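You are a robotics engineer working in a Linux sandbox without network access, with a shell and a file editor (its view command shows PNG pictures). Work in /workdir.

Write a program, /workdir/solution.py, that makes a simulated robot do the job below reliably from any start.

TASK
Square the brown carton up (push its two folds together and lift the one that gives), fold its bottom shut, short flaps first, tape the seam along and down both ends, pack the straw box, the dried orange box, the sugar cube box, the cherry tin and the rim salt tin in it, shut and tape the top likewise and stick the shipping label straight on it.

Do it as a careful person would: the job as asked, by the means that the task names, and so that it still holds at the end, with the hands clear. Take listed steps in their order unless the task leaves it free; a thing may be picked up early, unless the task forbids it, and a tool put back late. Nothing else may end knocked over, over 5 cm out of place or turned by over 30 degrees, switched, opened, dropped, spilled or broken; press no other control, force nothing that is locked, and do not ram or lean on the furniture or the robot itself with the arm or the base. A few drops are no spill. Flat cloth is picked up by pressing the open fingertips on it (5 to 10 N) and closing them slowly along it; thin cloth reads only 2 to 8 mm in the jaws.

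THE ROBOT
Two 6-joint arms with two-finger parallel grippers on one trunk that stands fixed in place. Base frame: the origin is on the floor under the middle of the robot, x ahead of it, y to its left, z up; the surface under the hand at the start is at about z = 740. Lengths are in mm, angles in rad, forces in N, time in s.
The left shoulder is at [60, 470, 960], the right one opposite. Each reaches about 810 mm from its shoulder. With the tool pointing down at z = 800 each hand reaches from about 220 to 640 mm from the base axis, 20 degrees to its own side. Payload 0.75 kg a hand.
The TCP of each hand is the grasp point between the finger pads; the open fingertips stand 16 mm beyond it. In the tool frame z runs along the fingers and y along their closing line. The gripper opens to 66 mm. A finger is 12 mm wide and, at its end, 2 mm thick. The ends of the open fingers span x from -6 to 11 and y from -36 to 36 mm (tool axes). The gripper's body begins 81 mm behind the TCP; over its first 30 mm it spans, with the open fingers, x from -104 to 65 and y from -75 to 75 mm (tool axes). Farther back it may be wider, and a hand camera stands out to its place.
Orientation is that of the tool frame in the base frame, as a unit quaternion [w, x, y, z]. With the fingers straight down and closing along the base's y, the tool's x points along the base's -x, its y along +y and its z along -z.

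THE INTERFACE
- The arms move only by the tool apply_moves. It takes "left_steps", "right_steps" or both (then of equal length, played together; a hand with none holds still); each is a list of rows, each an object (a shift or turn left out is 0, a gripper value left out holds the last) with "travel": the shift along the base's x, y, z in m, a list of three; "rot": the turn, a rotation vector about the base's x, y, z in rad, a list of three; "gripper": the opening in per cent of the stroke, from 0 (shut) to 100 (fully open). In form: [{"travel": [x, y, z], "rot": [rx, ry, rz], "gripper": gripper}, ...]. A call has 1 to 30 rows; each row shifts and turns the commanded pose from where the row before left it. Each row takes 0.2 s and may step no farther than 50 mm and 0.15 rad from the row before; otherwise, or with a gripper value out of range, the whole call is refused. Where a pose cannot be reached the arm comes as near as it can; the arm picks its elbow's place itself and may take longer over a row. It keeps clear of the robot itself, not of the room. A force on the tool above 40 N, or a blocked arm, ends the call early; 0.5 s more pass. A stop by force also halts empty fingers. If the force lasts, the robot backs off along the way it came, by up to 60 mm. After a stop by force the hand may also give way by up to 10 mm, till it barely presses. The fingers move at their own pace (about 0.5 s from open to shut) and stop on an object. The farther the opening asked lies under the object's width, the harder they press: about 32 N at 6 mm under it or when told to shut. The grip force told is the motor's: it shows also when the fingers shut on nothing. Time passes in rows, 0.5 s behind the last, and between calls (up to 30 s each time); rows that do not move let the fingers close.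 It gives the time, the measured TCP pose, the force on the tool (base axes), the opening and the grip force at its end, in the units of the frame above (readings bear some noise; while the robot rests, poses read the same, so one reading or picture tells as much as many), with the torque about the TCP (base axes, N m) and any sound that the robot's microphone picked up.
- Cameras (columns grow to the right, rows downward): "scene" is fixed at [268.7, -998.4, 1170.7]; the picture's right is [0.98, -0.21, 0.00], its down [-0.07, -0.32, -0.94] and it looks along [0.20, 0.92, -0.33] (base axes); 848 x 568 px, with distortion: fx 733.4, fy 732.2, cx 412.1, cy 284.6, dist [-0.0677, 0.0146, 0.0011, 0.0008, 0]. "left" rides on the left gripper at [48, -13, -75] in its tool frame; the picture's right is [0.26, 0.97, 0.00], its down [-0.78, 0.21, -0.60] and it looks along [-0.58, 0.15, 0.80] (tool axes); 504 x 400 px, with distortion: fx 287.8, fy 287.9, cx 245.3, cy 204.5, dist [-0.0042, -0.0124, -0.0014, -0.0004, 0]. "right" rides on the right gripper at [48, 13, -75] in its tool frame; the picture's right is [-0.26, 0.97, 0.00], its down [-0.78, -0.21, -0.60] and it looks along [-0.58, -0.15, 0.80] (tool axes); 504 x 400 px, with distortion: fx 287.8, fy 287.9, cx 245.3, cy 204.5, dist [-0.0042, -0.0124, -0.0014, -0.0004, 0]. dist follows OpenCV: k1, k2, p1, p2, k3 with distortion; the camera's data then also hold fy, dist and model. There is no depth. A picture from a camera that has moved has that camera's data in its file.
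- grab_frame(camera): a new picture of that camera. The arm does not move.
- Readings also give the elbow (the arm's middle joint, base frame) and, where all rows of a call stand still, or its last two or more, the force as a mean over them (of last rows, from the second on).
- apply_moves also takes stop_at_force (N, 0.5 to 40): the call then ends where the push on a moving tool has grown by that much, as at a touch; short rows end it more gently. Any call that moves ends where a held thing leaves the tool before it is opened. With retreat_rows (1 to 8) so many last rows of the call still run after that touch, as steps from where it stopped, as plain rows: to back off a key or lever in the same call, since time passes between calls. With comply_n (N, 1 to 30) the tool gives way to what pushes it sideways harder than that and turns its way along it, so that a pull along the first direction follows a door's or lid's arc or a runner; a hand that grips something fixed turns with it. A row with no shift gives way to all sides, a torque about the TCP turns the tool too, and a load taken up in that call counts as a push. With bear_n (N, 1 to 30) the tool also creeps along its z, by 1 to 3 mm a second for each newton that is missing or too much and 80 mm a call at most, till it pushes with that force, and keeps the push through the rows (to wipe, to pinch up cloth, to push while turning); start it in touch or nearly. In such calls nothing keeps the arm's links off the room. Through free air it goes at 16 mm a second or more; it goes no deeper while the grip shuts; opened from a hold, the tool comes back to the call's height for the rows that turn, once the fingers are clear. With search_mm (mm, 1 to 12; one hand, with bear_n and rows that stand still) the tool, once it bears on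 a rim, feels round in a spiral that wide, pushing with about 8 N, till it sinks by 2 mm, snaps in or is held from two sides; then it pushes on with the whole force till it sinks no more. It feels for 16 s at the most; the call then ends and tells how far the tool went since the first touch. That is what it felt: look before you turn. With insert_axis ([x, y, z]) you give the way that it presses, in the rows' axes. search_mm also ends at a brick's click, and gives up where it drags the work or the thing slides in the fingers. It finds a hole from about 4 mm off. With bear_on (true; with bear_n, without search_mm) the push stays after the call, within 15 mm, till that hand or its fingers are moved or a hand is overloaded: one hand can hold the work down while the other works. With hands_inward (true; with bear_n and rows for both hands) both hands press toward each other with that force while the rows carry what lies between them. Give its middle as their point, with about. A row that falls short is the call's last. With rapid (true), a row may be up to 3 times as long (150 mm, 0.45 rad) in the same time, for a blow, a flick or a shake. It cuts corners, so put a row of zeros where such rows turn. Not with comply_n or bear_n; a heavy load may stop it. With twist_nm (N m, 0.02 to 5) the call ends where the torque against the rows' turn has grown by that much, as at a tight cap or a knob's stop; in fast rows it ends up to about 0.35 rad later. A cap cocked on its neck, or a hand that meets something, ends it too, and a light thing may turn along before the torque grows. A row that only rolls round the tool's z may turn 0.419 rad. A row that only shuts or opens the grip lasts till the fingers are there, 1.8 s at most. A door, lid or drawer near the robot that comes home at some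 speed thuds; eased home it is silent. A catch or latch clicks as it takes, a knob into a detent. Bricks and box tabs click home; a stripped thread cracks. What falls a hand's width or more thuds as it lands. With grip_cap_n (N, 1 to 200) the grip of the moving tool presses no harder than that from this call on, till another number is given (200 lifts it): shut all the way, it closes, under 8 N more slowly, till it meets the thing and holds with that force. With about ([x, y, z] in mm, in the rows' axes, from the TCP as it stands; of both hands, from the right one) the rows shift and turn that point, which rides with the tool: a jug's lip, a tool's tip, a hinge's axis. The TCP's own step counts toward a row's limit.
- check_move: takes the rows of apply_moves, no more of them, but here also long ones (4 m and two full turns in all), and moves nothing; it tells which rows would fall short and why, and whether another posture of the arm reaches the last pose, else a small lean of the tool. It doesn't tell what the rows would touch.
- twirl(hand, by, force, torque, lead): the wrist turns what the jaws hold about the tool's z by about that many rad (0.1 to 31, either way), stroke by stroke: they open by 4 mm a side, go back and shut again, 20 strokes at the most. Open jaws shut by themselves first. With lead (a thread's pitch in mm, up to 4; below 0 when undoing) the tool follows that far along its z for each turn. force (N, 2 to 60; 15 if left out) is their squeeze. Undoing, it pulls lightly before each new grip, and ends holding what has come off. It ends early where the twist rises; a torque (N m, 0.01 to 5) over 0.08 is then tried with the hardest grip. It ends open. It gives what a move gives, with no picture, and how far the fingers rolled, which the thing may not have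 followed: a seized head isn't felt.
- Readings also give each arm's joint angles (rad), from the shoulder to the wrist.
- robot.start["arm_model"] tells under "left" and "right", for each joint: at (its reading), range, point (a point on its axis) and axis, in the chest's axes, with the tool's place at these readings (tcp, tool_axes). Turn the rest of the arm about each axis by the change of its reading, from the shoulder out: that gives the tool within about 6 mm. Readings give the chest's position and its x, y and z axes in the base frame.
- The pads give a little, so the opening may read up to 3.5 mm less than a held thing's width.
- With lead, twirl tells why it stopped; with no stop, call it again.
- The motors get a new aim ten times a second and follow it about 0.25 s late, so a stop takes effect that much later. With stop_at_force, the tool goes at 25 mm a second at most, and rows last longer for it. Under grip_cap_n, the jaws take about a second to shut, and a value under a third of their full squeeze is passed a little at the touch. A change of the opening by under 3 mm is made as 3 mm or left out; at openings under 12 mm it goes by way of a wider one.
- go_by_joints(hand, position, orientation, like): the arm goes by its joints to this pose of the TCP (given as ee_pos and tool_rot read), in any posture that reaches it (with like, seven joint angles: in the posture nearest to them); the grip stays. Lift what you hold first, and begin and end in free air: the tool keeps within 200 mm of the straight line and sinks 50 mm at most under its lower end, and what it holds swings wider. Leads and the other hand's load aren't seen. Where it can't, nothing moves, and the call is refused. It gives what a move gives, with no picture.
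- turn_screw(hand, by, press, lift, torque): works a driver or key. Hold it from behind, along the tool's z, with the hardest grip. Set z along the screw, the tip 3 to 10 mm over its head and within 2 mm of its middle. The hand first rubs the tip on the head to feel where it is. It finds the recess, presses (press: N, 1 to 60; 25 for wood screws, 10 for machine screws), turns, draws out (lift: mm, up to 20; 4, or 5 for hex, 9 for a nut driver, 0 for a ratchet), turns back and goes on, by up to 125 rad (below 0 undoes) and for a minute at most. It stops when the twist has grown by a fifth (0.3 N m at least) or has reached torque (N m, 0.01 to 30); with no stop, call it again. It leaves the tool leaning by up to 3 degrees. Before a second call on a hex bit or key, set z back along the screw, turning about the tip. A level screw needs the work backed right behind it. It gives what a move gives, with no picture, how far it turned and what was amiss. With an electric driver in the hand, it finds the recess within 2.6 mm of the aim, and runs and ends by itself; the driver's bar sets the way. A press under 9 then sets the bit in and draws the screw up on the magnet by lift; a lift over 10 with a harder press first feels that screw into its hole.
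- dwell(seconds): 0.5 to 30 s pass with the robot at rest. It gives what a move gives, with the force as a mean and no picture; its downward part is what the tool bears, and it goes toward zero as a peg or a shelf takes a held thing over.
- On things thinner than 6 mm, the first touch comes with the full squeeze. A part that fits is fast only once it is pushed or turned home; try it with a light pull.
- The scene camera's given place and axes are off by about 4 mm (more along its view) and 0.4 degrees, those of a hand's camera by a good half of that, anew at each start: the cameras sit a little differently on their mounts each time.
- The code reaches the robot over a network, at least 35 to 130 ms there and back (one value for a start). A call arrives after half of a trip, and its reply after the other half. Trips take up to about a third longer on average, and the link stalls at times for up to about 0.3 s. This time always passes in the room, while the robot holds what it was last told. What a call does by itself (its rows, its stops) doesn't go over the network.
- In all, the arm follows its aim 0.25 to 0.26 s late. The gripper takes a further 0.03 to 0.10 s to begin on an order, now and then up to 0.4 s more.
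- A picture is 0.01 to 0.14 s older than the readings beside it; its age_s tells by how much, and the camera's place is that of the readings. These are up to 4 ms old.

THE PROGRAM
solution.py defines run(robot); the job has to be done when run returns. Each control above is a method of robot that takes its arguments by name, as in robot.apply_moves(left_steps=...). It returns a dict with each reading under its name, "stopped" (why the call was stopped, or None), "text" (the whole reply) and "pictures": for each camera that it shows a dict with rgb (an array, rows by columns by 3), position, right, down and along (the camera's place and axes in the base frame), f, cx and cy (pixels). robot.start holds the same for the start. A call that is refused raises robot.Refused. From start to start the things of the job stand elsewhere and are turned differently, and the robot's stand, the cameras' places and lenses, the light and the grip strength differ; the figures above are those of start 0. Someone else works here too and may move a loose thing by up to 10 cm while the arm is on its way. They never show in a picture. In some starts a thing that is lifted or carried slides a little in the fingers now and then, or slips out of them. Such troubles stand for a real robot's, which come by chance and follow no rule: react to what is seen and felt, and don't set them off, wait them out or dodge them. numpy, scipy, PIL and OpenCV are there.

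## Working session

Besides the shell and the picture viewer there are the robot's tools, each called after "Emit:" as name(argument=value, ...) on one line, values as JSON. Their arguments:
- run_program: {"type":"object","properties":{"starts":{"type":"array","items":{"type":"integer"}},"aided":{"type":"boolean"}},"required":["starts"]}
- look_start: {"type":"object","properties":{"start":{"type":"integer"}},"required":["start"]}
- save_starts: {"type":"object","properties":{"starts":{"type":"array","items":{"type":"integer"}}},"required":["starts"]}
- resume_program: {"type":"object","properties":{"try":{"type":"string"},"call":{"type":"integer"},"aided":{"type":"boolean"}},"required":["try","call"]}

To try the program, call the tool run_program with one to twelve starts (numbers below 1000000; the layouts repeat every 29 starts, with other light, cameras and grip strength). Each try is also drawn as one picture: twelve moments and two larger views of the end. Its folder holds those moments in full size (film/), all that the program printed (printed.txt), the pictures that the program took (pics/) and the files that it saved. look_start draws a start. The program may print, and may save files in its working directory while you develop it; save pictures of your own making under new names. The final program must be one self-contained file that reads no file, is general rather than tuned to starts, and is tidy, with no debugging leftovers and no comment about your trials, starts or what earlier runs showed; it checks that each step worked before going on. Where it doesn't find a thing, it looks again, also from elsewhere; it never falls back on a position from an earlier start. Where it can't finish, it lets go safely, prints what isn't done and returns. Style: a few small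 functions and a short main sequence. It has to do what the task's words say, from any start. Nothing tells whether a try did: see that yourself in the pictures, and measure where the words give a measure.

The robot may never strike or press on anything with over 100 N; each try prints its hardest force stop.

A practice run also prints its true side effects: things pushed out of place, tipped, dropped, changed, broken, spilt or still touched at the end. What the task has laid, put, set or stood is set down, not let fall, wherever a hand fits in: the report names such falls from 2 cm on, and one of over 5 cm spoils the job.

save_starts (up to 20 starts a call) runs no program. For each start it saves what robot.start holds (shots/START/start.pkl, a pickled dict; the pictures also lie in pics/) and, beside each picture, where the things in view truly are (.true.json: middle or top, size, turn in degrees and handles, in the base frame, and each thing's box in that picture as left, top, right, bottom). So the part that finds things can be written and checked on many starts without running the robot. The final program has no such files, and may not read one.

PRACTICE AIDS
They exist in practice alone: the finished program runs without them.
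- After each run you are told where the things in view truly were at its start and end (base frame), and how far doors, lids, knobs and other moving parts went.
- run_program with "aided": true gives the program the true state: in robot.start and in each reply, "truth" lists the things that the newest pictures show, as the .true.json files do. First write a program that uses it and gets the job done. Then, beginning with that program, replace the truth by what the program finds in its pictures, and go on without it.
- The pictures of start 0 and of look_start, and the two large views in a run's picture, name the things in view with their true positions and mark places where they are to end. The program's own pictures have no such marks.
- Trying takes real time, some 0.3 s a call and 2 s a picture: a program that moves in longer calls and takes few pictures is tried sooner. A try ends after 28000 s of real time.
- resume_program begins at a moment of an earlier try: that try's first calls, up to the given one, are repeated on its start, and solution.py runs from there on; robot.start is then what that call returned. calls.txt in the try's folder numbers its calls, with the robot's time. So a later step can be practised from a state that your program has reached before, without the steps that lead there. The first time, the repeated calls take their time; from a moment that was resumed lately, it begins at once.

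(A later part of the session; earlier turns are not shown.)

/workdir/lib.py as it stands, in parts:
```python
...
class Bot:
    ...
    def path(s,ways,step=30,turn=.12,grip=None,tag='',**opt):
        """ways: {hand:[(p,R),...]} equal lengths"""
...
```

Emit:
run_program(starts=[200,201,202,203,204,205,206,207,208,209,210,211])

```text
start 200: the program ran to its end; ended at 1313 s after 754 calls; force stops 0; side effects: none; picture: runs/111_start200/film.png
truly, at the start (base frame, mm): brown carton middle [405.0, 15.0, 742.0], turned -104.0 degrees; straw box middle [358.0, 253.0, 753.0], turned 58.0 degrees; brown carton inside top [361.0, 26.0, 828.0], turned -104.0 degrees; dried orange box middle [547.0, 423.0, 757.0], turned 72.0 degrees; sugar cube box middle [471.0, 248.0, 755.0], turned 136.0 degrees; cherry tin middle [355.0, 371.0, 760.0], turned 2.0 degrees; rim salt tin middle [643.0, 206.0, 754.0], turned 165.0 degrees; shipping label middle [539.0, -546.0, 815.0], turned -57.0 degrees; brown carton back wall middle [363.0, -150.0, 752.0], turned to 178.0 degrees (shut 90.0, open 0.0); brown carton back bottom flap middle [272.0, -127.0, 752.0], turned to 0.0 degrees (shut 90.0, open 0.0); brown carton left bottom flap middle [326.0, 71.0, 749.0], turned to 0.0 degrees (shut 90.0, open 0.0); brown carton right bottom flap middle [267.0, -162.0, 745.0], turned to -0.0 degrees (shut 90.0, open 0.0); brown carton back top flap middle [454.0, -173.0, 752.0], turned to 0.0 degrees (shut 90.0, open 0.0); brown carton front bottom flap middle [314.0, 38.0, 742.0], turned to 0.0 degrees (shut 90.0, open 0.0); brown carton left wall middle [413.0, 49.0, 749.0], turned to 2.0 degrees (shut 90.0, open 0.0); brown carton front top flap middle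 [495.0, -8.0, 742.0], turned to 0.0 degrees (shut 90.0, open 0.0)
truly, at the end (base frame, mm): brown carton middle [372.0, -148.0, 792.0], turned 149.0 degrees; shipping label middle [373.0, -94.0, 845.0], turned 58.0 degrees; red tape gun middle [512.0, -336.0, 769.0], turned -3.0 degrees; brown carton front top flap middle [395.0, -111.0, 843.0], turned to 90.2 degrees (shut 90.0, open 0.0); label feeder middle [560.0, -532.0, 777.0], turned -57.0 degrees; grooved post middle [293.0, -765.0, 797.0], turned 0.0 degrees
truly, parts that move: brown carton back wall turns from 90 (shut) to 0 (open) degrees: 178 at the start, 45 to 178 on the way, 92.3 at the end; brown carton back bottom flap turns from 90 (shut) to 0 (open) degrees: 0 at the start, -1.2 to 90.3 on the way, 90 at the end; brown carton left bottom flap turns from 90 (shut) to 0 (open) degrees: 0 at the start, 0 to 125.8 on the way, 89.7 at the end; brown carton right bottom flap turns from 90 (shut) to 0 (open) degrees: -0 at the start, -0 to 129.8 on the way, 89.7 at the end; brown carton back top flap turns from 90 (shut) to 0 (open) degrees: 0 at the start, 0 to 90.3 on the way, 90 at the end; brown carton front bottom flap turns from 90 (shut) to 0 (open) degrees: 0 at the start, -1.3 to 90.3 on the way, 90 at the end; brown carton left wall turns from 90 (shut) to 0 (open) degrees: 2 at the start, 2 to 135 on the way, 87.7 at the end; brown carton front top flap turns from 90 (shut) to 0 (open) degrees: 0 at the start, -1.2 to 90.3 on the way, 90.2 at the end
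Trying again, as the tape does not cover the seam and both ends.
The carton is packed, taped and labelled.

start 201: the program ran to its end; ended at 1225 s after 713 calls; force stops 0; side effects: none; picture: runs/111_start201/film.png
truly, at the start (base frame, mm): brown carton middle [425.0, 85.0, 742.0], turned -90.0 degrees; straw box middle [311.0, 427.0, 753.0], turned -56.0 degrees; brown carton inside top [380.0, 85.0, 828.0], turned -90.0 degrees; dried orange box middle [594.0, 313.0, 757.0], turned 64.0 degrees; sugar cube box middle [599.0, 57.0, 755.0], turned 78.0 degrees; cherry tin middle [308.0, 265.0, 760.0], turned 136.0 degrees; rim salt tin middle [459.0, 450.0, 754.0], turned -50.0 degrees; shipping label middle [515.0, -455.0, 815.0], turned -90.0 degrees; grooved post middle [293.0, -715.0, 797.0], turned 0.0 degrees; pink star pane middle [380.0, -760.0, 799.0], turned -90.0 degrees; mirror pane middle [425.0, -760.0, 799.0], turned -90.0 degrees; blue star pane middle [470.0, -760.0, 799.0], turned -90.0 degrees; pane holder middle [425.0, -760.0, 756.0], turned -90.0 degrees; grooved post middle [295.0, -803.0, 797.0], turned -90.0 degrees; label feeder middle [541.0, -455.0, 777.0], turned -90.0 degrees; light bar middle [212.0, -765.0, 748.0], turned -90.0 degrees
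truly, at the end (base frame, mm): brown carton middle [362.0, -149.0, 792.0], turned 148.0 degrees; shipping label middle [366.0, -95.0, 845.0], turned 58.0 degrees; red tape gun middle [465.0, -318.0, 769.0], turned 5.0 degrees; grooved post middle [293.0, -715.0, 797.0], turned 0.0 degrees; label feeder middle [541.0, -455.0, 777.0], turned -90.0 degrees; brown carton front top flap middle [385.0, -112.0, 843.0], turned to 90.1 degrees (shut 90.0, open 0.0); pink star pane middle [380.0, -760.0, 799.0], turned -90.0 degrees
truly, parts that move: brown carton left bottom flap turns from 90 (shut) to 0 (open) degrees: 0 at the start, 0 to 125 on the way, 89.7 at the end; brown carton left wall turns from 90 (shut) to 0 (open) degrees: 2 at the start, 2 to 135 on the way, 87.7 at the end; brown carton front bottom flap turns from 90 (shut) to 0 (open) degrees: 0 at the start, -0.3 to 90.3 on the way, 90 at the end; brown carton left top flap turns from 90 (shut) to 0 (open) degrees: 0 at the start, -0.7 to 129.6 on the way, 89.9 at the end; brown carton back bottom flap turns from 90 (shut) to 0 (open) degrees: 0 at the start, -0.1 to 90.3 on the way, 90 at the end; brown carton back wall turns from 90 (shut) to 0 (open) degrees: 178 at the start, 45 to 178 on the way, 92.3 at the end; brown carton back top flap turns from 90 (shut) to 0 (open) degrees: 0 at the start, -0.4 to 90.3 on the way, 89.9 at the end; brown carton front top flap turns from 90 (shut) to 0 (open) degrees: 0 at the start, -0.7 to 90.3 on the way, 90.1 at the end
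Trying again, as the sugar cube box is still in the way.
The carton is packed, taped and labelled.

start 202: the program ran to its end; ended at 1217 s after 684 calls; force stops 0; side effects: none; picture: runs/111_start202/film.png
truly, at the start (base frame, mm): brown carton middle [375.0, 71.0, 742.0], turned -83.0 degrees; straw box middle [310.0, 404.0, 753.0], turned -107.0 degrees; brown carton inside top [331.0, 65.0, 828.0], turned -83.0 degrees; dried orange box middle [596.0, 451.0, 757.0], turned -164.0 degrees; sugar cube box middle [529.0, 264.0, 755.0], turned -141.0 degrees; cherry tin middle [415.0, 268.0, 760.0], turned 74.0 degrees; rim salt tin middle [482.0, 357.0, 754.0], turned 39.0 degrees; shipping label middle [496.0, -475.0, 815.0], turned -118.0 degrees; brown carton back wall middle [396.0, -98.0, 752.0], turned to 178.0 degrees (shut 90.0, open 0.0); brown carton back bottom flap middle [303.0, -109.0, 752.0], turned to 0.0 degrees (shut 90.0, open 0.0); brown carton back top flap middle [489.0, -87.0, 752.0], turned to 0.0 degrees (shut 90.0, open 0.0); brown carton front bottom flap middle [282.0, 59.0, 742.0], turned to 0.0 degrees (shut 90.0, open 0.0); brown carton left wall middle [371.0, 105.0, 749.0], turned to 2.0 degrees (shut 90.0, open 0.0); brown carton left bottom flap middle [281.0, 94.0, 749.0], turned to 0.0 degrees (shut 90.0, open 0.0); brown carton front top flap middle [468.0, 82.0, 742.0], turned to 0.0 degrees (shut 90.0, open 0.0); red tape gun middle [421.0, -276.0, 769.0], turned -2.0 degrees
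truly, at the end (base frame, mm): brown carton middle [374.0, -138.0, 792.0], turned 153.0 degrees; shipping label middle [371.0, -86.0, 845.0], turned 63.0 degrees; label feeder middle [519.0, -487.0, 777.0], turned -118.0 degrees; red tape gun middle [430.0, -275.0, 769.0], turned -7.0 degrees; grooved post middle [293.0, -715.0, 797.0], turned 0.0 degrees; brown carton front top flap middle [393.0, -99.0, 843.0], turned to 90.2 degrees (shut 90.0, open 0.0); pink star pane middle [380.0, -760.0, 799.0], turned -90.0 degrees
truly, parts that move: brown carton back wall turns from 90 (shut) to 0 (open) degrees: 178 at the start, 45 to 178 on the way, 92.3 at the end; brown carton back bottom flap turns from 90 (shut) to 0 (open) degrees: 0 at the start, 0 to 90.3 on the way, 90 at the end; brown carton back top flap turns from 90 (shut) to 0 (open) degrees: 0 at the start, -0.3 to 90.3 on the way, 89.9 at the end; brown carton front bottom flap turns from 90 (shut) to 0 (open) degrees: 0 at the start, -0.3 to 90.3 on the way, 90 at the end; brown carton left wall turns from 90 (shut) to 0 (open) degrees: 2 at the start, 2 to 135 on the way, 87.7 at the end; brown carton left bottom flap turns from 90 (shut) to 0 (open) degrees: 0 at the start, 0 to 126 on the way, 89.7 at the end; brown carton front top flap turns from 90 (shut) to 0 (open) degrees: 0 at the start, -0.2 to 90.3 on the way, 90.2 at the end; brown carton left top flap turns from 90 (shut) to 0 (open) degrees: 0 at the start, -0.9 to 130.3 on the way, 89.9 at the end
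Trying again, as the straw box seems to have been moved.
The carton is packed, taped and labelled.

start 203: the program ran to its end; ended at 1953 s after 1101 calls; force stops 0; side effects: none; picture: runs/111_start203/film.png
truly, at the start (base frame, mm): brown carton middle [475.0, 35.0, 742.0], turned -90.0 degrees; straw box middle [310.0, 156.0, 753.0], turned -89.0 degrees; brown carton inside top [430.0, 35.0, 828.0], turned -90.0 degrees; dried orange box middle [402.0, 339.0, 757.0], turned -90.0 degrees; sugar cube box middle [507.0, 465.0, 755.0], turned -127.0 degrees; cherry tin middle [587.0, 300.0, 760.0], turned 159.0 degrees; rim salt tin middle [646.0, 207.0, 754.0], turned -94.0 degrees; shipping label middle [565.0, -505.0, 815.0], turned -90.0 degrees; brown carton back bottom flap middle [381.0, -135.0, 752.0], turned to 0.0 degrees (shut 90.0, open 0.0); brown carton right bottom flap middle [385.0, -170.0, 745.0], turned to -0.0 degrees (shut 90.0, open 0.0); brown carton back wall middle [475.0, -135.0, 752.0], turned to 178.0 degrees (shut 90.0, open 0.0); brown carton front bottom flap middle [381.0, 35.0, 742.0], turned to 0.0 degrees (shut 90.0, open 0.0); brown carton right wall middle [475.0, -170.0, 745.0], turned to 2.0 degrees (shut 90.0, open 0.0); brown carton left bottom flap middle [385.0, 70.0, 749.0], turned to 0.0 degrees (shut 90.0, open 0.0); brown carton left wall middle [475.0, 70.0, 749.0], turned to 2.0 degrees (shut 90.0, open 0.0); brown carton back top flap middle [569.0, -135.0, 752.0], turned to 0.0 degrees (shut 90.0, open 0.0)
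truly, at the end (base frame, mm): brown carton middle [375.0, -149.0, 792.0], turned 149.0 degrees; shipping label middle [565.0, -505.0, 815.0], turned -90.0 degrees; red tape gun middle [522.0, -372.0, 769.0], turned -6.0 degrees; brown carton front top flap middle [398.0, -112.0, 843.0], turned to 90.1 degrees (shut 90.0, open 0.0); grooved post middle [343.0, -765.0, 797.0], turned 0.0 degrees
truly, parts that move: brown carton back bottom flap turns from 90 (shut) to 0 (open) degrees: 0 at the start, 0 to 90.3 on the way, 90 at the end; brown carton right bottom flap turns from 90 (shut) to 0 (open) degrees: -0 at the start, -0 to 127.7 on the way, 89.7 at the end; brown carton back wall turns from 90 (shut) to 0 (open) degrees: 178 at the start, 45 to 178 on the way, 92.3 at the end; brown carton front bottom flap turns from 90 (shut) to 0 (open) degrees: 0 at the start, -0.3 to 90.3 on the way, 90 at the end; brown carton right wall turns from 90 (shut) to 0 (open) degrees: 2 at the start, 2 to 135 on the way, 87.7 at the end; brown carton left bottom flap turns from 90 (shut) to 0 (open) degrees: 0 at the start, 0 to 126.9 on the way, 89.7 at the end; brown carton left wall turns from 90 (shut) to 0 (open) degrees: 2 at the start, 2 to 135 on the way, 87.7 at the end; brown carton back top flap turns from 90 (shut) to 0 (open) degrees: 0 at the start, -0.3 to 90.3 on the way, 90.3 at the end
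Trying again, as the tape does not cover the seam and both ends.
Trying again, as the tape does not cover the seam and both ends.
Trying again, as a move was cut short (stopped in row 13 (right hand): the held thing left the tool; the commanded pose is now the measured one).
Trying again, as the tape does not cover the seam and both ends.
Trying again, as the tape does not cover the seam and both ends.
Stopped, as the tape does not cover the seam and both ends. Not done: shutting and taping the top; sticking the label on.

start 204: the program ran to its end; ended at 1279 s after 694 calls; force stops 0; side effects: none; picture: runs/111_start204/film.png
truly, at the start (base frame, mm): brown carton middle [451.0, 125.0, 742.0], turned -85.0 degrees; straw box middle [344.0, 435.0, 753.0], turned 115.0 degrees; brown carton inside top [406.0, 122.0, 828.0], turned -85.0 degrees; dried orange box middle [456.0, 326.0, 757.0], turned -49.0 degrees; sugar cube box middle [693.0, 246.0, 755.0], turned -20.0 degrees; cherry tin middle [456.0, 544.0, 760.0], turned -50.0 degrees; rim salt tin middle [583.0, 333.0, 754.0], turned 156.0 degrees; shipping label middle [454.0, -432.0, 815.0], turned -88.0 degrees; brown carton back bottom flap middle [371.0, -51.0, 752.0], turned to 0.0 degrees (shut 90.0, open 0.0); brown carton right bottom flap middle [377.0, -86.0, 745.0], turned to -0.0 degrees (shut 90.0, open 0.0); brown carton front bottom flap middle [357.0, 118.0, 742.0], turned to 0.0 degrees (shut 90.0, open 0.0); brown carton left bottom flap middle [358.0, 153.0, 749.0], turned to 0.0 degrees (shut 90.0, open 0.0); brown carton back wall middle [464.0, -44.0, 752.0], turned to 178.0 degrees (shut 90.0, open 0.0); brown carton left wall middle [448.0, 160.0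, 749.0], turned to 2.0 degrees (shut 90.0, open 0.0); brown carton back top flap middle [558.0, -36.0, 752.0], turned to 0.0 degrees (shut 90.0, open 0.0); brown carton left top flap middle [537.0, 168.0, 749.0], turned to 0.0 degrees (shut 90.0, open 0.0)
truly, at the end (base frame, mm): brown carton middle [371.0, -108.0, 792.0], turned 152.0 degrees; shipping label middle [368.0, -56.0, 845.0], turned 61.0 degrees; label feeder middle [480.0, -432.0, 777.0], turned -88.0 degrees; grooved post middle [343.0, -665.0, 797.0], turned 0.0 degrees; pink star pane middle [430.0, -710.0, 799.0], turned -90.0 degrees; grooved post middle [345.0, -753.0, 797.0], turned -90.0 degrees; mirror pane middle [475.0, -710.0, 799.0], turned -90.0 degrees; light bar middle [262.0, -715.0, 748.0], turned -90.0 degrees
truly, parts that move: brown carton back bottom flap turns from 90 (shut) to 0 (open) degrees: 0 at the start, -0.1 to 90.3 on the way, 90 at the end; brown carton right bottom flap turns from 90 (shut) to 0 (open) degrees: -0 at the start, -0 to 129 on the way, 89.7 at the end; brown carton front bottom flap turns from 90 (shut) to 0 (open) degrees: 0 at the start, -0.4 to 90.3 on the way, 90 at the end; brown carton left bottom flap turns from 90 (shut) to 0 (open) degrees: 0 at the start, 0 to 126.6 on the way, 89.7 at the end; brown carton back wall turns from 90 (shut) to 0 (open) degrees: 178 at the start, 45 to 178 on the way, 92.2 at the end; brown carton left wall turns from 90 (shut) to 0 (open) degrees: 2 at the start, 2 to 135 on the way, 87.8 at the end; brown carton back top flap turns from 90 (shut) to 0 (open) degrees: 0 at the start, -0.2 to 90.3 on the way, 89.9 at the end; brown carton left top flap turns from 90 (shut) to 0 (open) degrees: 0 at the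 start, 0 to 130.7 on the way, 89.9 at the end
The carton is packed, taped and labelled.

start 205: the program ran to its end; ended at 1238 s after 742 calls; force stops 0; side effects: none; picture: runs/111_start205/film.png
truly, at the start (base frame, mm): brown carton middle [475.0, 85.0, 742.0], turned -90.0 degrees; straw box middle [340.0, 437.0, 753.0], turned 76.0 degrees; brown carton inside top [430.0, 85.0, 828.0], turned -90.0 degrees; dried orange box middle [640.0, 332.0, 757.0], turned -175.0 degrees; sugar cube box middle [659.0, 132.0, 755.0], turned 43.0 degrees; cherry tin middle [532.0, 462.0, 760.0], turned 172.0 degrees; rim salt tin middle [610.0, 467.0, 754.0], turned -16.0 degrees; shipping label middle [565.0, -455.0, 815.0], turned -90.0 degrees; brown carton back bottom flap middle [381.0, -85.0, 752.0], turned to 0.0 degrees (shut 90.0, open 0.0); brown carton back wall middle [475.0, -85.0, 752.0], turned to 178.0 degrees (shut 90.0, open 0.0); brown carton front bottom flap middle [381.0, 85.0, 742.0], turned to 0.0 degrees (shut 90.0, open 0.0); brown carton left bottom flap middle [385.0, 120.0, 749.0], turned to 0.0 degrees (shut 90.0, open 0.0); brown carton left wall middle [475.0, 120.0, 749.0], turned to 2.0 degrees (shut 90.0, open 0.0); brown carton back top flap middle [569.0, -85.0, 752.0], turned to 0.0 degrees (shut 90.0, open 0.0); brown carton left top flap middle [565.0, 120.0, 749.0], turned to 0.0 degrees (shut 90.0, open 0.0); brown carton front top flap middle [569.0, 85.0, 742.0], turned to 0.0 degrees (shut 90.0, open 0.0)
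truly, at the end (base frame, mm): brown carton middle [370.0, -145.0, 792.0], turned 149.0 degrees; shipping label middle [373.0, -90.0, 845.0], turned 58.0 degrees; grooved post middle [343.0, -715.0, 797.0], turned 0.0 degrees; brown carton front top flap middle [393.0, -108.0, 843.0], turned to 90.2 degrees (shut 90.0, open 0.0); red tape gun middle [527.0, -310.0, 769.0], turned 5.0 degrees; label feeder middle [591.0, -455.0, 777.0], turned -90.0 degrees
truly, parts that move: brown carton back bottom flap turns from 90 (shut) to 0 (open) degrees: 0 at the start, -1.5 to 90.3 on the way, 90 at the end; brown carton back wall turns from 90 (shut) to 0 (open) degrees: 178 at the start, 45 to 178 on the way, 92.3 at the end; brown carton front bottom flap turns from 90 (shut) to 0 (open) degrees: 0 at the start, -1.5 to 90.3 on the way, 90 at the end; brown carton left bottom flap turns from 90 (shut) to 0 (open) degrees: 0 at the start, 0 to 125.8 on the way, 89.7 at the end; brown carton left wall turns from 90 (shut) to 0 (open) degrees: 2 at the start, 2 to 135 on the way, 87.7 at the end; brown carton back top flap turns from 90 (shut) to 0 (open) degrees: 0 at the start, 0 to 90.3 on the way, 89.9 at the end; brown carton left top flap turns from 90 (shut) to 0 (open) degrees: 0 at the start, -0.7 to 130.7 on the way, 89.9 at the end; brown carton front top flap turns from 90 (shut) to 0 (open) degrees: 0 at the start, -0.6 to 90.3 on the way, 90.2 at the end
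Trying again, as the fingers missed the sugar cube box.
The carton is packed, taped and labelled.

start 206: the program ran to its end; ended at 1234 s after 739 calls; force stops 0; side effects: none; picture: runs/111_start206/film.png
truly, at the start (base frame, mm): brown carton middle [425.0, 85.0, 742.0], turned -90.0 degrees; straw box middle [356.0, 480.0, 753.0], turned 177.0 degrees; brown carton inside top [380.0, 85.0, 828.0], turned -90.0 degrees; dried orange box middle [383.0, 326.0, 757.0], turned -34.0 degrees; sugar cube box middle [570.0, 290.0, 755.0], turned 75.0 degrees; cherry tin middle [487.0, 289.0, 760.0], turned -89.0 degrees; rim salt tin middle [592.0, 386.0, 754.0], turned 149.0 degrees; shipping label middle [515.0, -455.0, 815.0], turned -90.0 degrees; brown carton back bottom flap middle [331.0, -85.0, 752.0], turned to 0.0 degrees (shut 90.0, open 0.0); brown carton back wall middle [425.0, -85.0, 752.0], turned to 178.0 degrees (shut 90.0, open 0.0); brown carton front bottom flap middle [331.0, 85.0, 742.0], turned to 0.0 degrees (shut 90.0, open 0.0); brown carton left bottom flap middle [335.0, 120.0, 749.0], turned to 0.0 degrees (shut 90.0, open 0.0); brown carton left wall middle [425.0, 120.0, 749.0], turned to 2.0 degrees (shut 90.0, open 0.0); brown carton back top flap middle [519.0, -85.0, 752.0], turned to 0.0 degrees (shut 90.0, open 0.0); brown carton front top flap middle [519.0, 85.0, 742.0], turned to 0.0 degrees (shut 90.0, open 0.0); brown carton left top flap middle [515.0, 120.0, 749.0], turned to 0.0 degrees (shut 90.0, open 0.0)
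truly, at the end (base frame, mm): brown carton middle [363.0, -148.0, 792.0], turned 147.0 degrees; shipping label middle [361.0, -93.0, 845.0], turned 57.0 degrees; red tape gun middle [463.0, -314.0, 769.0], turned 5.0 degrees; grooved post middle [293.0, -715.0, 797.0], turned 0.0 degrees; label feeder middle [541.0, -455.0, 777.0], turned -90.0 degrees; brown carton front top flap middle [386.0, -112.0, 843.0], turned to 90.1 degrees (shut 90.0, open 0.0); pink star pane middle [380.0, -760.0, 799.0], turned -90.0 degrees
truly, parts that move: brown carton back bottom flap turns from 90 (shut) to 0 (open) degrees: 0 at the start, -0.1 to 90.3 on the way, 90 at the end; brown carton back wall turns from 90 (shut) to 0 (open) degrees: 178 at the start, 45 to 178 on the way, 92.3 at the end; brown carton front bottom flap turns from 90 (shut) to 0 (open) degrees: 0 at the start, -0.2 to 90.3 on the way, 90 at the end; brown carton left bottom flap turns from 90 (shut) to 0 (open) degrees: 0 at the start, 0 to 126.1 on the way, 89.7 at the end; brown carton left wall turns from 90 (shut) to 0 (open) degrees: 2 at the start, 2 to 135 on the way, 87.7 at the end; brown carton back top flap turns from 90 (shut) to 0 (open) degrees: 0 at the start, 0 to 90.3 on the way, 89.9 at the end; brown carton front top flap turns from 90 (shut) to 0 (open) degrees: 0 at the start, -0.8 to 90.3 on the way, 90.1 at the end; brown carton left top flap turns from 90 (shut) to 0 (open) degrees: 0 at the start, -0.9 to 128.1 on the way, 89.8 at the end
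Trying again, as the straw box seems to have been moved.
The carton is packed, taped and labelled.

start 207: the program ran to its end; ended at 1284 s after 722 calls; force stops 0; side effects: none; picture: runs/111_start207/film.png
truly, at the start (base frame, mm): brown carton middle [463.0, -14.0, 742.0], turned -88.0 degrees; straw box middle [464.0, 179.0, 753.0], turned 25.0 degrees; brown carton inside top [419.0, -16.0, 828.0], turned -88.0 degrees; dried orange box middle [473.0, 441.0, 757.0], turned -132.0 degrees; sugar cube box middle [438.0, 291.0, 755.0], turned 115.0 degrees; cherry tin middle [638.0, 256.0, 760.0], turned -108.0 degrees; rim salt tin middle [610.0, 386.0, 754.0], turned -42.0 degrees; shipping label middle [604.0, -524.0, 815.0], turned -109.0 degrees; brown carton front bottom flap middle [369.0, -18.0, 742.0], turned to 0.0 degrees (shut 90.0, open 0.0); brown carton back bottom flap middle [377.0, -188.0, 752.0], turned to 0.0 degrees (shut 90.0, open 0.0); brown carton left bottom flap middle [372.0, 17.0, 749.0], turned to 0.0 degrees (shut 90.0, open 0.0); brown carton right bottom flap middle [382.0, -223.0, 745.0], turned to -0.0 degrees (shut 90.0, open 0.0); brown carton left wall middle [462.0, 21.0, 749.0], turned to 2.0 degrees (shut 90.0, open 0.0); brown carton back wall middle [470.0, -184.0, 752.0], turned to 178.0 degrees (shut 90.0, open 0.0); brown carton right wall middle [472.0, -219.0, 745.0], turned to 2.0 degrees (shut 90.0, open 0.0); brown carton left top flap middle [551.0, 25.0, 749.0], turned to 0.0 degrees (shut 90.0, open 0.0)
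truly, at the end (base frame, mm): brown carton middle [365.0, -147.0, 792.0], turned 147.0 degrees; shipping label middle [373.0, -91.0, 845.0], turned 58.0 degrees; brown carton front top flap middle [389.0, -110.0, 843.0], turned to 90.1 degrees (shut 90.0, open 0.0); grooved post middle [343.0, -765.0, 797.0], turned 0.0 degrees
truly, parts that move: brown carton front bottom flap turns from 90 (shut) to 0 (open) degrees: 0 at the start, -1.5 to 90.3 on the way, 90 at the end; brown carton back bottom flap turns from 90 (shut) to 0 (open) degrees: 0 at the start, -1.5 to 90.3 on the way, 90 at the end; brown carton left bottom flap turns from 90 (shut) to 0 (open) degrees: 0 at the start, 0 to 127.2 on the way, 89.7 at the end; brown carton right bottom flap turns from 90 (shut) to 0 (open) degrees: -0 at the start, -0 to 127.7 on the way, 89.7 at the end; brown carton left wall turns from 90 (shut) to 0 (open) degrees: 2 at the start, 2 to 135 on the way, 87.7 at the end; brown carton back wall turns from 90 (shut) to 0 (open) degrees: 178 at the start, 45 to 178 on the way, 92.3 at the end; brown carton right wall turns from 90 (shut) to 0 (open) degrees: 2 at the start, 2 to 135 on the way, 87.7 at the end; brown carton left top flap turns from 90 (shut) to 0 (open) degrees: 0 at the start, -1.8 to 127.1 on the way, 89.9 at the end
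Trying again, as the carton's folds did not give.
The carton is packed, taped and labelled.

start 208: the program ran to its end; ended at 1237 s after 713 calls; force stops 0; side effects: none; picture: runs/111_start208/film.png
truly, at the start (base frame, mm): brown carton middle [356.0, 146.0, 742.0], turned -75.0 degrees; straw box middle [459.0, 477.0, 753.0], turned -103.0 degrees; brown carton inside top [313.0, 134.0, 828.0], turned -75.0 degrees; dried orange box middle [324.0, 513.0, 757.0], turned 129.0 degrees; sugar cube box middle [519.0, 285.0, 755.0], turned 87.0 degrees; cherry tin middle [316.0, 348.0, 760.0], turned -109.0 degrees; rim salt tin middle [555.0, 379.0, 754.0], turned 66.0 degrees; shipping label middle [615.0, -415.0, 815.0], turned -103.0 degrees; brown carton back bottom flap middle [311.0, -43.0, 752.0], turned to 0.0 degrees (shut 90.0, open 0.0); brown carton right bottom flap middle [324.0, -75.0, 745.0], turned to -0.0 degrees (shut 90.0, open 0.0); brown carton back wall middle [401.0, -18.0, 752.0], turned to 178.0 degrees (shut 90.0, open 0.0); brown carton front bottom flap middle [265.0, 121.0, 742.0], turned to 0.0 degrees (shut 90.0, open 0.0); brown carton left bottom flap middle [260.0, 156.0, 749.0], turned to 0.0 degrees (shut 90.0, open 0.0); brown carton right wall middle [411.0, -52.0, 745.0], turned to 2.0 degrees (shut 90.0, open 0.0); brown carton left wall middle [346.0, 180.0, 749.0], turned to 2.0 degrees (shut 90.0, open 0.0); brown carton left top flap middle [433.0, 204.0, 749.0], turned to 0.0 degrees (shut 90.0, open 0.0)
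truly, at the end (base frame, mm): brown carton middle [360.0, -83.0, 792.0], turned 155.0 degrees; shipping label middle [356.0, -32.0, 845.0], turned 66.0 degrees; grooved post middle [293.0, -665.0, 797.0], turned 0.0 degrees; pink star pane middle [380.0, -710.0, 799.0], turned -90.0 degrees; mirror pane middle [425.0, -710.0, 799.0], turned -90.0 degrees; grooved post middle [295.0, -753.0, 797.0], turned -90.0 degrees; blue star pane middle [470.0, -710.0, 799.0], turned -90.0 degrees
truly, parts that move: brown carton back bottom flap turns from 90 (shut) to 0 (open) degrees: 0 at the start, -0.2 to 90.3 on the way, 90 at the end; brown carton right bottom flap turns from 90 (shut) to 0 (open) degrees: -0 at the start, -0 to 128.1 on the way, 89.7 at the end; brown carton back wall turns from 90 (shut) to 0 (open) degrees: 178 at the start, 45 to 178 on the way, 92.3 at the end; brown carton front bottom flap turns from 90 (shut) to 0 (open) degrees: 0 at the start, -0.1 to 90.3 on the way, 90 at the end; brown carton left bottom flap turns from 90 (shut) to 0 (open) degrees: 0 at the start, 0 to 128.1 on the way, 89.7 at the end; brown carton right wall turns from 90 (shut) to 0 (open) degrees: 2 at the start, 2 to 135 on the way, 87.7 at the end; brown carton left wall turns from 90 (shut) to 0 (open) degrees: 2 at the start, 2 to 135 on the way, 87.7 at the end; brown carton left top flap turns from 90 (shut) to 0 (open) degrees: 0 at the start, -1.7 to 128.6 on the way, 89.9 at the end
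The carton is packed, taped and labelled.

start 209: the program ran to its end; ended at 1251 s after 693 calls; force stops 1, the hardest at 42 N; side effects: none; picture: runs/111_start209/film.png
truly, at the start (base frame, mm): brown carton middle [402.0, -54.0, 742.0], turned -77.0 degrees; straw box middle [377.0, 319.0, 753.0], turned -81.0 degrees; brown carton inside top [359.0, -65.0, 828.0], turned -77.0 degrees; dried orange box middle [309.0, 134.0, 757.0], turned -173.0 degrees; sugar cube box middle [448.0, 216.0, 755.0], turned 85.0 degrees; cherry tin middle [577.0, 90.0, 760.0], turned -151.0 degrees; rim salt tin middle [546.0, 237.0, 754.0], turned 73.0 degrees; shipping label middle [442.0, -594.0, 815.0], turned -56.0 degrees; brown carton front bottom flap middle [311.0, -76.0, 742.0], turned to 0.0 degrees (shut 90.0, open 0.0); brown carton left bottom flap middle [306.0, -41.0, 749.0], turned to 0.0 degrees (shut 90.0, open 0.0); brown carton back bottom flap middle [350.0, -241.0, 752.0], turned to 0.0 degrees (shut 90.0, open 0.0); brown carton left wall middle [394.0, -20.0, 749.0], turned to 2.0 degrees (shut 90.0, open 0.0); brown carton back wall middle [441.0, -220.0, 752.0], turned to 178.0 degrees (shut 90.0, open 0.0); brown carton front top flap middle [493.0, -33.0, 742.0], turned to 0.0 degrees (shut 90.0, open 0.0); brown carton left top flap middle [481.0, 0.0, 749.0], turned to 0.0 degrees (shut 90.0, open 0.0); brown carton back top flap middle [532.0, -198.0, 752.0], turned to 0.0 degrees (shut 90.0, open 0.0)
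truly, at the end (base frame, mm): brown carton middle [357.0, -139.0, 792.0], turned 147.0 degrees; shipping label middle [362.0, -85.0, 845.0], turned 57.0 degrees; label feeder middle [464.0, -580.0, 777.0], turned -56.0 degrees; red tape gun middle [537.0, -410.0, 769.0], turned -6.0 degrees; brown carton front top flap middle [380.0, -103.0, 843.0], turned to 90.2 degrees (shut 90.0, open 0.0)
truly, parts that move: brown carton front bottom flap turns from 90 (shut) to 0 (open) degrees: 0 at the start, -1.4 to 90.3 on the way, 90 at the end; brown carton left bottom flap turns from 90 (shut) to 0 (open) degrees: 0 at the start, 0 to 127.3 on the way, 89.7 at the end; brown carton back bottom flap turns from 90 (shut) to 0 (open) degrees: 0 at the start, 0 to 90.3 on the way, 90 at the end; brown carton left wall turns from 90 (shut) to 0 (open) degrees: 2 at the start, 2 to 135 on the way, 87.8 at the end; brown carton back wall turns from 90 (shut) to 0 (open) degrees: 178 at the start, 45 to 178 on the way, 92.2 at the end; brown carton front top flap turns from 90 (shut) to 0 (open) degrees: 0 at the start, -1.1 to 90.3 on the way, 90.2 at the end; brown carton left top flap turns from 90 (shut) to 0 (open) degrees: 0 at the start, -0.3 to 128.8 on the way, 90 at the end; brown carton back top flap turns from 90 (shut) to 0 (open) degrees: 0 at the start, -0.6 to 90.3 on the way, 89.9 at the end
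Trying again, as a move was cut short (stopped in row 3 (right hand): the force on the tool passed its limit at 42 N (the readings are from after the stop); the commanded pose is now the measured one).
The carton is packed, taped and labelled.

start 210: the program ran to its end; ended at 1162 s after 682 calls; force stops 0; side effects: none; picture: runs/111_start210/film.png
truly, at the start (base frame, mm): brown carton middle [375.0, 85.0, 742.0], turned -90.0 degrees; straw box middle [373.0, 295.0, 753.0], turned -73.0 degrees; brown carton inside top [330.0, 85.0, 828.0], turned -90.0 degrees; dried orange box middle [563.0, 410.0, 757.0], turned 2.0 degrees; sugar cube box middle [282.0, 295.0, 755.0], turned -86.0 degrees; cherry tin middle [282.0, 475.0, 760.0], turned 135.0 degrees; rim salt tin middle [442.0, 471.0, 754.0], turned -36.0 degrees; shipping label middle [465.0, -455.0, 815.0], turned -90.0 degrees; brown carton front bottom flap middle [281.0, 85.0, 742.0], turned to 0.0 degrees (shut 90.0, open 0.0); brown carton back bottom flap middle [281.0, -85.0, 752.0], turned to 0.0 degrees (shut 90.0, open 0.0); brown carton left bottom flap middle [285.0, 120.0, 749.0], turned to 0.0 degrees (shut 90.0, open 0.0); brown carton back wall middle [375.0, -85.0, 752.0], turned to 178.0 degrees (shut 90.0, open 0.0); brown carton left wall middle [375.0, 120.0, 749.0], turned to 2.0 degrees (shut 90.0, open 0.0); brown carton front top flap middle [469.0, 85.0, 742.0], turned to 0.0 degrees (shut 90.0, open 0.0); brown carton left top flap middle [465.0, 120.0, 749.0], turned to 0.0 degrees (shut 90.0, open 0.0); brown carton back top flap middle [469.0, -85.0, 752.0], turned to 0.0 degrees (shut 90.0, open 0.0)
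truly, at the end (base frame, mm): brown carton middle [362.0, -145.0, 792.0], turned 149.0 degrees; shipping label middle [359.0, -94.0, 845.0], turned 58.0 degrees; label feeder middle [491.0, -455.0, 777.0], turned -90.0 degrees; red tape gun middle [409.0, -316.0, 769.0], turned 5.0 degrees; grooved post middle [243.0, -715.0, 797.0], turned 0.0 degrees; brown carton front top flap middle [384.0, -108.0, 843.0], turned to 90.1 degrees (shut 90.0, open 0.0); pink star pane middle [330.0, -760.0, 799.0], turned -90.0 degrees; mirror pane middle [375.0, -760.0, 799.0], turned -90.0 degrees
truly, parts that move: brown carton front bottom flap turns from 90 (shut) to 0 (open) degrees: 0 at the start, -0.3 to 90.3 on the way, 90 at the end; brown carton back bottom flap turns from 90 (shut) to 0 (open) degrees: 0 at the start, -0.1 to 90.3 on the way, 90 at the end; brown carton left bottom flap turns from 90 (shut) to 0 (open) degrees: 0 at the start, 0 to 128.2 on the way, 89.7 at the end; brown carton back wall turns from 90 (shut) to 0 (open) degrees: 178 at the start, 45 to 178 on the way, 92.3 at the end; brown carton left wall turns from 90 (shut) to 0 (open) degrees: 2 at the start, 2 to 135 on the way, 87.7 at the end; brown carton front top flap turns from 90 (shut) to 0 (open) degrees: 0 at the start, -0.9 to 90.3 on the way, 90.1 at the end; brown carton left top flap turns from 90 (shut) to 0 (open) degrees: 0 at the start, -0.4 to 130.6 on the way, 89.9 at the end; brown carton back top flap turns from 90 (shut) to 0 (open) degrees: 0 at the start, 0 to 90.3 on the way, 89.9 at the end
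The carton is packed, taped and labelled.

start 211: the program ran to its end; ended at 1418 s after 870 calls; force stops 0; side effects: none; picture: runs/111_start211/film.png
truly, at the start (base frame, mm): brown carton middle [425.0, 85.0, 742.0], turned -90.0 degrees; straw box middle [342.0, 440.0, 753.0], turned 95.0 degrees; brown carton inside top [380.0, 85.0, 828.0], turned -90.0 degrees; dried orange box middle [608.0, 329.0, 757.0], turned -16.0 degrees; sugar cube box middle [386.0, 292.0, 755.0], turned 154.0 degrees; cherry tin middle [297.0, 305.0, 760.0], turned -78.0 degrees; rim salt tin middle [442.0, 484.0, 754.0], turned -139.0 degrees; shipping label middle [515.0, -455.0, 815.0], turned -90.0 degrees; brown carton back bottom flap middle [331.0, -85.0, 752.0], turned to 0.0 degrees (shut 90.0, open 0.0); brown carton front bottom flap middle [331.0, 85.0, 742.0], turned to 0.0 degrees (shut 90.0, open 0.0); brown carton right bottom flap middle [335.0, -120.0, 745.0], turned to -0.0 degrees (shut 90.0, open 0.0); brown carton left bottom flap middle [335.0, 120.0, 749.0], turned to 0.0 degrees (shut 90.0, open 0.0); brown carton back wall middle [425.0, -85.0, 752.0], turned to 178.0 degrees (shut 90.0, open 0.0); brown carton right wall middle [425.0, -120.0, 745.0], turned to 2.0 degrees (shut 90.0, open 0.0); brown carton left wall middle [425.0, 120.0, 749.0], turned to 2.0 degrees (shut 90.0, open 0.0); brown carton back top flap middle [519.0, -85.0, 752.0], turned to 0.0 degrees (shut 90.0, open 0.0)
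truly, at the end (base frame, mm): brown carton middle [362.0, -145.0, 792.0], turned 148.0 degrees; shipping label middle [369.0, -90.0, 845.0], turned 58.0 degrees; label feeder middle [541.0, -455.0, 777.0], turned -90.0 degrees; grooved post middle [293.0, -715.0, 797.0], turned 0.0 degrees; red tape gun middle [472.0, -312.0, 769.0], turned 6.0 degrees; brown carton front top flap middle [384.0, -108.0, 843.0], turned to 90.1 degrees (shut 90.0, open 0.0); pink star pane middle [380.0, -760.0, 799.0], turned -90.0 degrees
truly, parts that move: brown carton back bottom flap turns from 90 (shut) to 0 (open) degrees: 0 at the start, 0 to 90.3 on the way, 90 at the end; brown carton front bottom flap turns from 90 (shut) to 0 (open) degrees: 0 at the start, -0.5 to 90.3 on the way, 90 at the end; brown carton right bottom flap turns from 90 (shut) to 0 (open) degrees: -0 at the start, -0 to 132.3 on the way, 89.7 at the end; brown carton left bottom flap turns from 90 (shut) to 0 (open) degrees: 0 at the start, 0 to 124 on the way, 89.7 at the end; brown carton back wall turns from 90 (shut) to 0 (open) degrees: 178 at the start, 45 to 178 on the way, 92.2 at the end; brown carton right wall turns from 90 (shut) to 0 (open) degrees: 2 at the start, 2 to 135 on the way, 87.8 at the end; brown carton left wall turns from 90 (shut) to 0 (open) degrees: 2 at the start, 2 to 135 on the way, 87.8 at the end; brown carton back top flap turns from 90 (shut) to 0 (open) degrees: 0 at the start, -0.3 to 90.3 on the way, 90 at the end
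Trying again, as the dried orange box seems to have been moved.
Trying again, as the dried orange box seems to have been moved.
Trying again, as the dried orange box seems to have been moved.
Trying again, as the rim salt tin seems to have been moved.
Trying again, as the tape does not cover the seam and both ends.
The carton is packed, taped and labelled.
```

```bash
cd /workdir; ls runs/111_start203 runs/111_start203/film; ls runs/111_start203/pics | wc -l; ls runs/111_start203/pics | tail -8; cat fe.py mont.py; head -5 runs/111_start203/calls.txt | cut -c1-300; tail -3 runs/111_start203/calls.txt | cut -c1-300
```

```text
runs/111_start203:
calls.txt
film
film.png
pics
printed.txt
solution.py

runs/111_start203/film:
00_0s.png
01_59s.png
02_109s.png
03_187s.png
04_296s.png
05_478s.png
06_664s.png
07_911s.png
08_1125s.png
09_1386s.png
10_1627s.png
11_1953s.png
356
967_right.json
967_right.png
969_right.json
969_right.png
984_right.json
984_right.png
993_right.json
993_right.png
# fe.py run : the carton in the last film frame of each try, enlarged
import cv2,glob,sys,numpy as np
ims=[]
for d in sorted(glob.glob(f'runs/{sys.argv[1]}_start*')):
    f=sorted(glob.glob(d+'/film/*.png'))[int(sys.argv[2]) if len(sys.argv)>2 else -1]; im=cv2.imread(f); h,w=im.shape[:2]
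    b=cv2.GaussianBlur(im.astype(np.float32),(0,0),1)+4; m=((np.log(b[...,2]/b[...,0])>.75)&(np.abs(np.log(b[...,1]/np.sqrt(b[...,0]*b[...,2]))-.05)<.15)&(b[...,2]>60)).astype(np.float32)
    y,x=np.unravel_index(cv2.GaussianBlur(m,(0,0),22).argmax(),m.shape); r=int(w*.115)
    c=cv2.resize(cv2.getRectSubPix(im,(2*r,2*r),(float(x),float(y))),(360,360),interpolation=cv2.INTER_CUBIC); c=(255*(c/255.)**.6).astype(np.uint8)
    cv2.putText(c,d.split('start')[1],(5,25),0,.8,(255,255,255),2); ims.append(c)
ims+=[ims[0]*0]*(-len(ims)%4); cv2.imwrite('v/m.png',np.vstack([np.hstack(ims[k:k+4]) for k in range(0,len(ims),4)])); print(h,w)
import sys,glob,cv2,numpy as np,os
# mont.py run pattern cols scale
run=sorted(glob.glob(f'/workdir/runs/{sys.argv[1]}*'))[-1] if sys.argv[1]!='last' else sorted(glob.glob('/workdir/runs/*'),key=os.path.getmtime)[-1]
fs=sorted(sum([glob.glob(f'{run}/{p}') for p in sys.argv[2].split(',')],[])); cols=int(sys.argv[3]); H=int(sys.argv[4])
ims=[]
for f in fs:
    im=cv2.imread(f); s=H/im.shape[0]
    im=cv2.resize(im,None,fx=s,fy=s,interpolation=cv2.INTER_CUBIC if s>1 else cv2.INTER_AREA)
    im=np.clip(255*(im/255.)**.75,0,255).astype(np.uint8)
    cv2.putText(im,os.path.basename(f)[:-4],(5,18),0,.6,(0,255,255),2); ims.append(im)
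W=max(i.shape[1] for i in ims)
ims=[np.pad(i,((0,H-i.shape[0]),(0,W-i.shape[1]),(0,0))) for i in ims]
while len(ims)%cols: ims.append(ims[0]*0)
cv2.imwrite('/workdir/v/m.png',np.vstack([np.hstack(ims[i:i+cols]) for i in range(0,len(ims),cols)])); print(run,len(fs))
1 1.5 s go_by_joints
2 3.2 s go_by_joints
3 4.0 s apply_moves
4 6.5 s apply_moves
5 6.6 s grab_frame
1099 1951.4 s go_by_joints
1100 1952.2 s go_by_joints
1101 1953.1 s apply_moves
```

View /workdir/runs/111_start203/film.png

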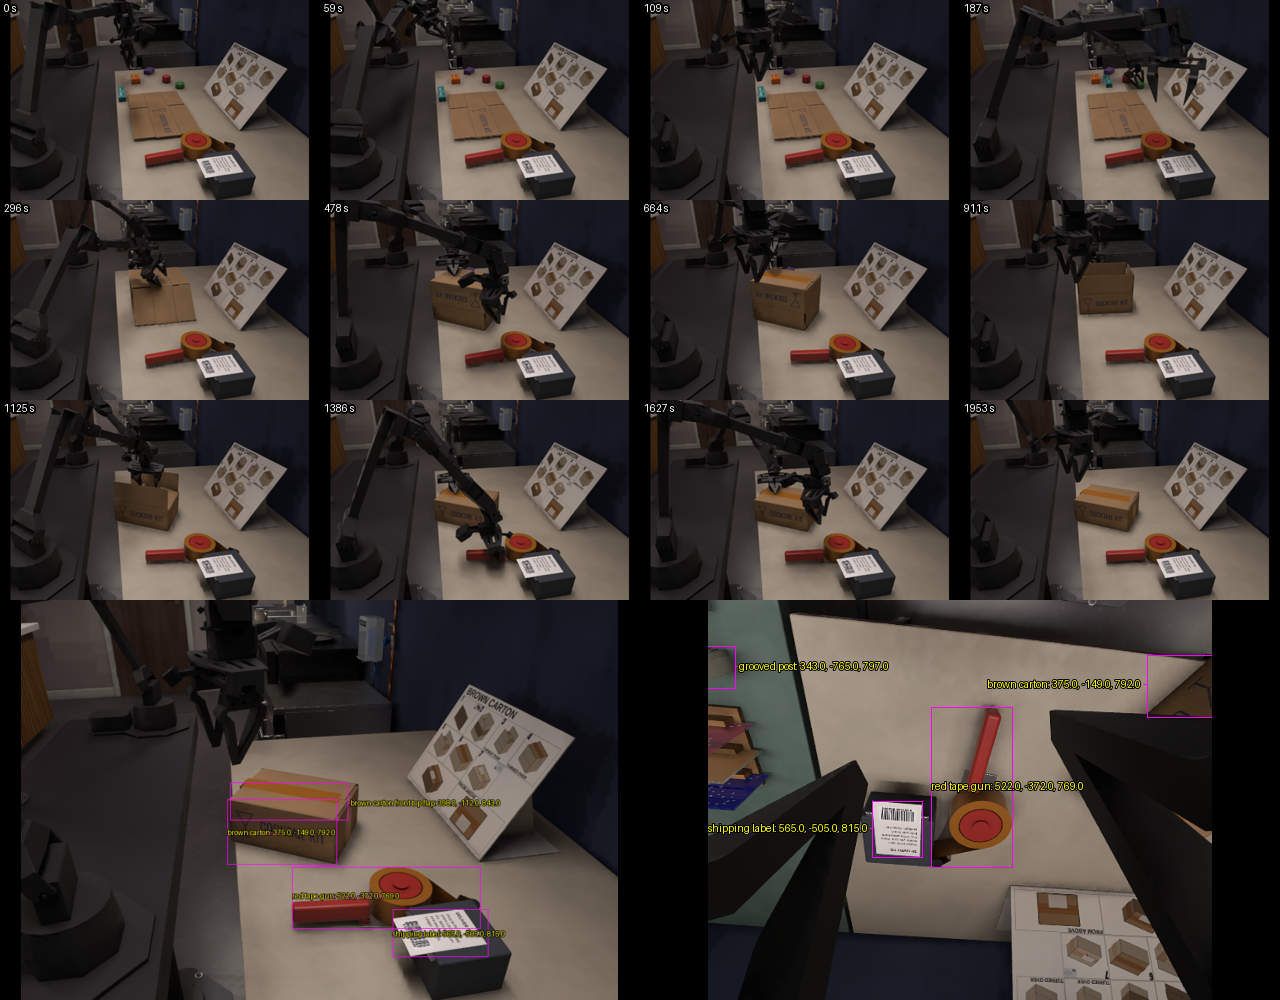

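```bash
cd /workdir && cat > t63.py <<'E'
# t63.py run_start from to : the program's pictures
import sys,glob,cv2,numpy as np,os
d='runs/'+sys.argv[1]; a,b=int(sys.argv[2]),int(sys.argv[3]); cols=int(sys.argv[4]) if len(sys.argv)>4 else 8; W=1600//cols
fs=sorted((int(os.path.basename(f).split('_')[0]),f) for f in glob.glob(d+'/pics/*.png'))
ims=[]
for n,f in fs:
    if a<=n<=b:
        im=cv2.resize(cv2.imread(f),(W,W*4//5),interpolation=cv2.INTER_AREA); im=(255*(im/255.)**.7).astype(np.uint8); cv2.putText(im,os.path.basename(f)[:-4],(3,14),0,.5,(0,255,255),1); ims.append(im)
ims+=[ims[0]*0]*(-len(ims)%cols); cv2.imwrite('v/m.png',np.vstack([np.hstack(ims[k:k+cols]) for k in range(0,len(ims),cols)])); print(len(ims))
E
python3 t63.py 111_start203 680 1101 8; cat runs/111_start203/pics/993_right.json
```

```text
64
{"position": [406.4, -168.0, 1069.7], "right": [-0.7168, 0.6737, -0.1796], "down": [-0.0554, 0.2017, 0.9779], "along": [0.6951, 0.7109, -0.1072], "f": 287.8, "cx": 245.3, "cy": 204.5, "fy": 287.9, "dist": [-0.0042, -0.0124, -0.0014, -0.0004, 0], "model": "radial", "age_s": 0.053}
```

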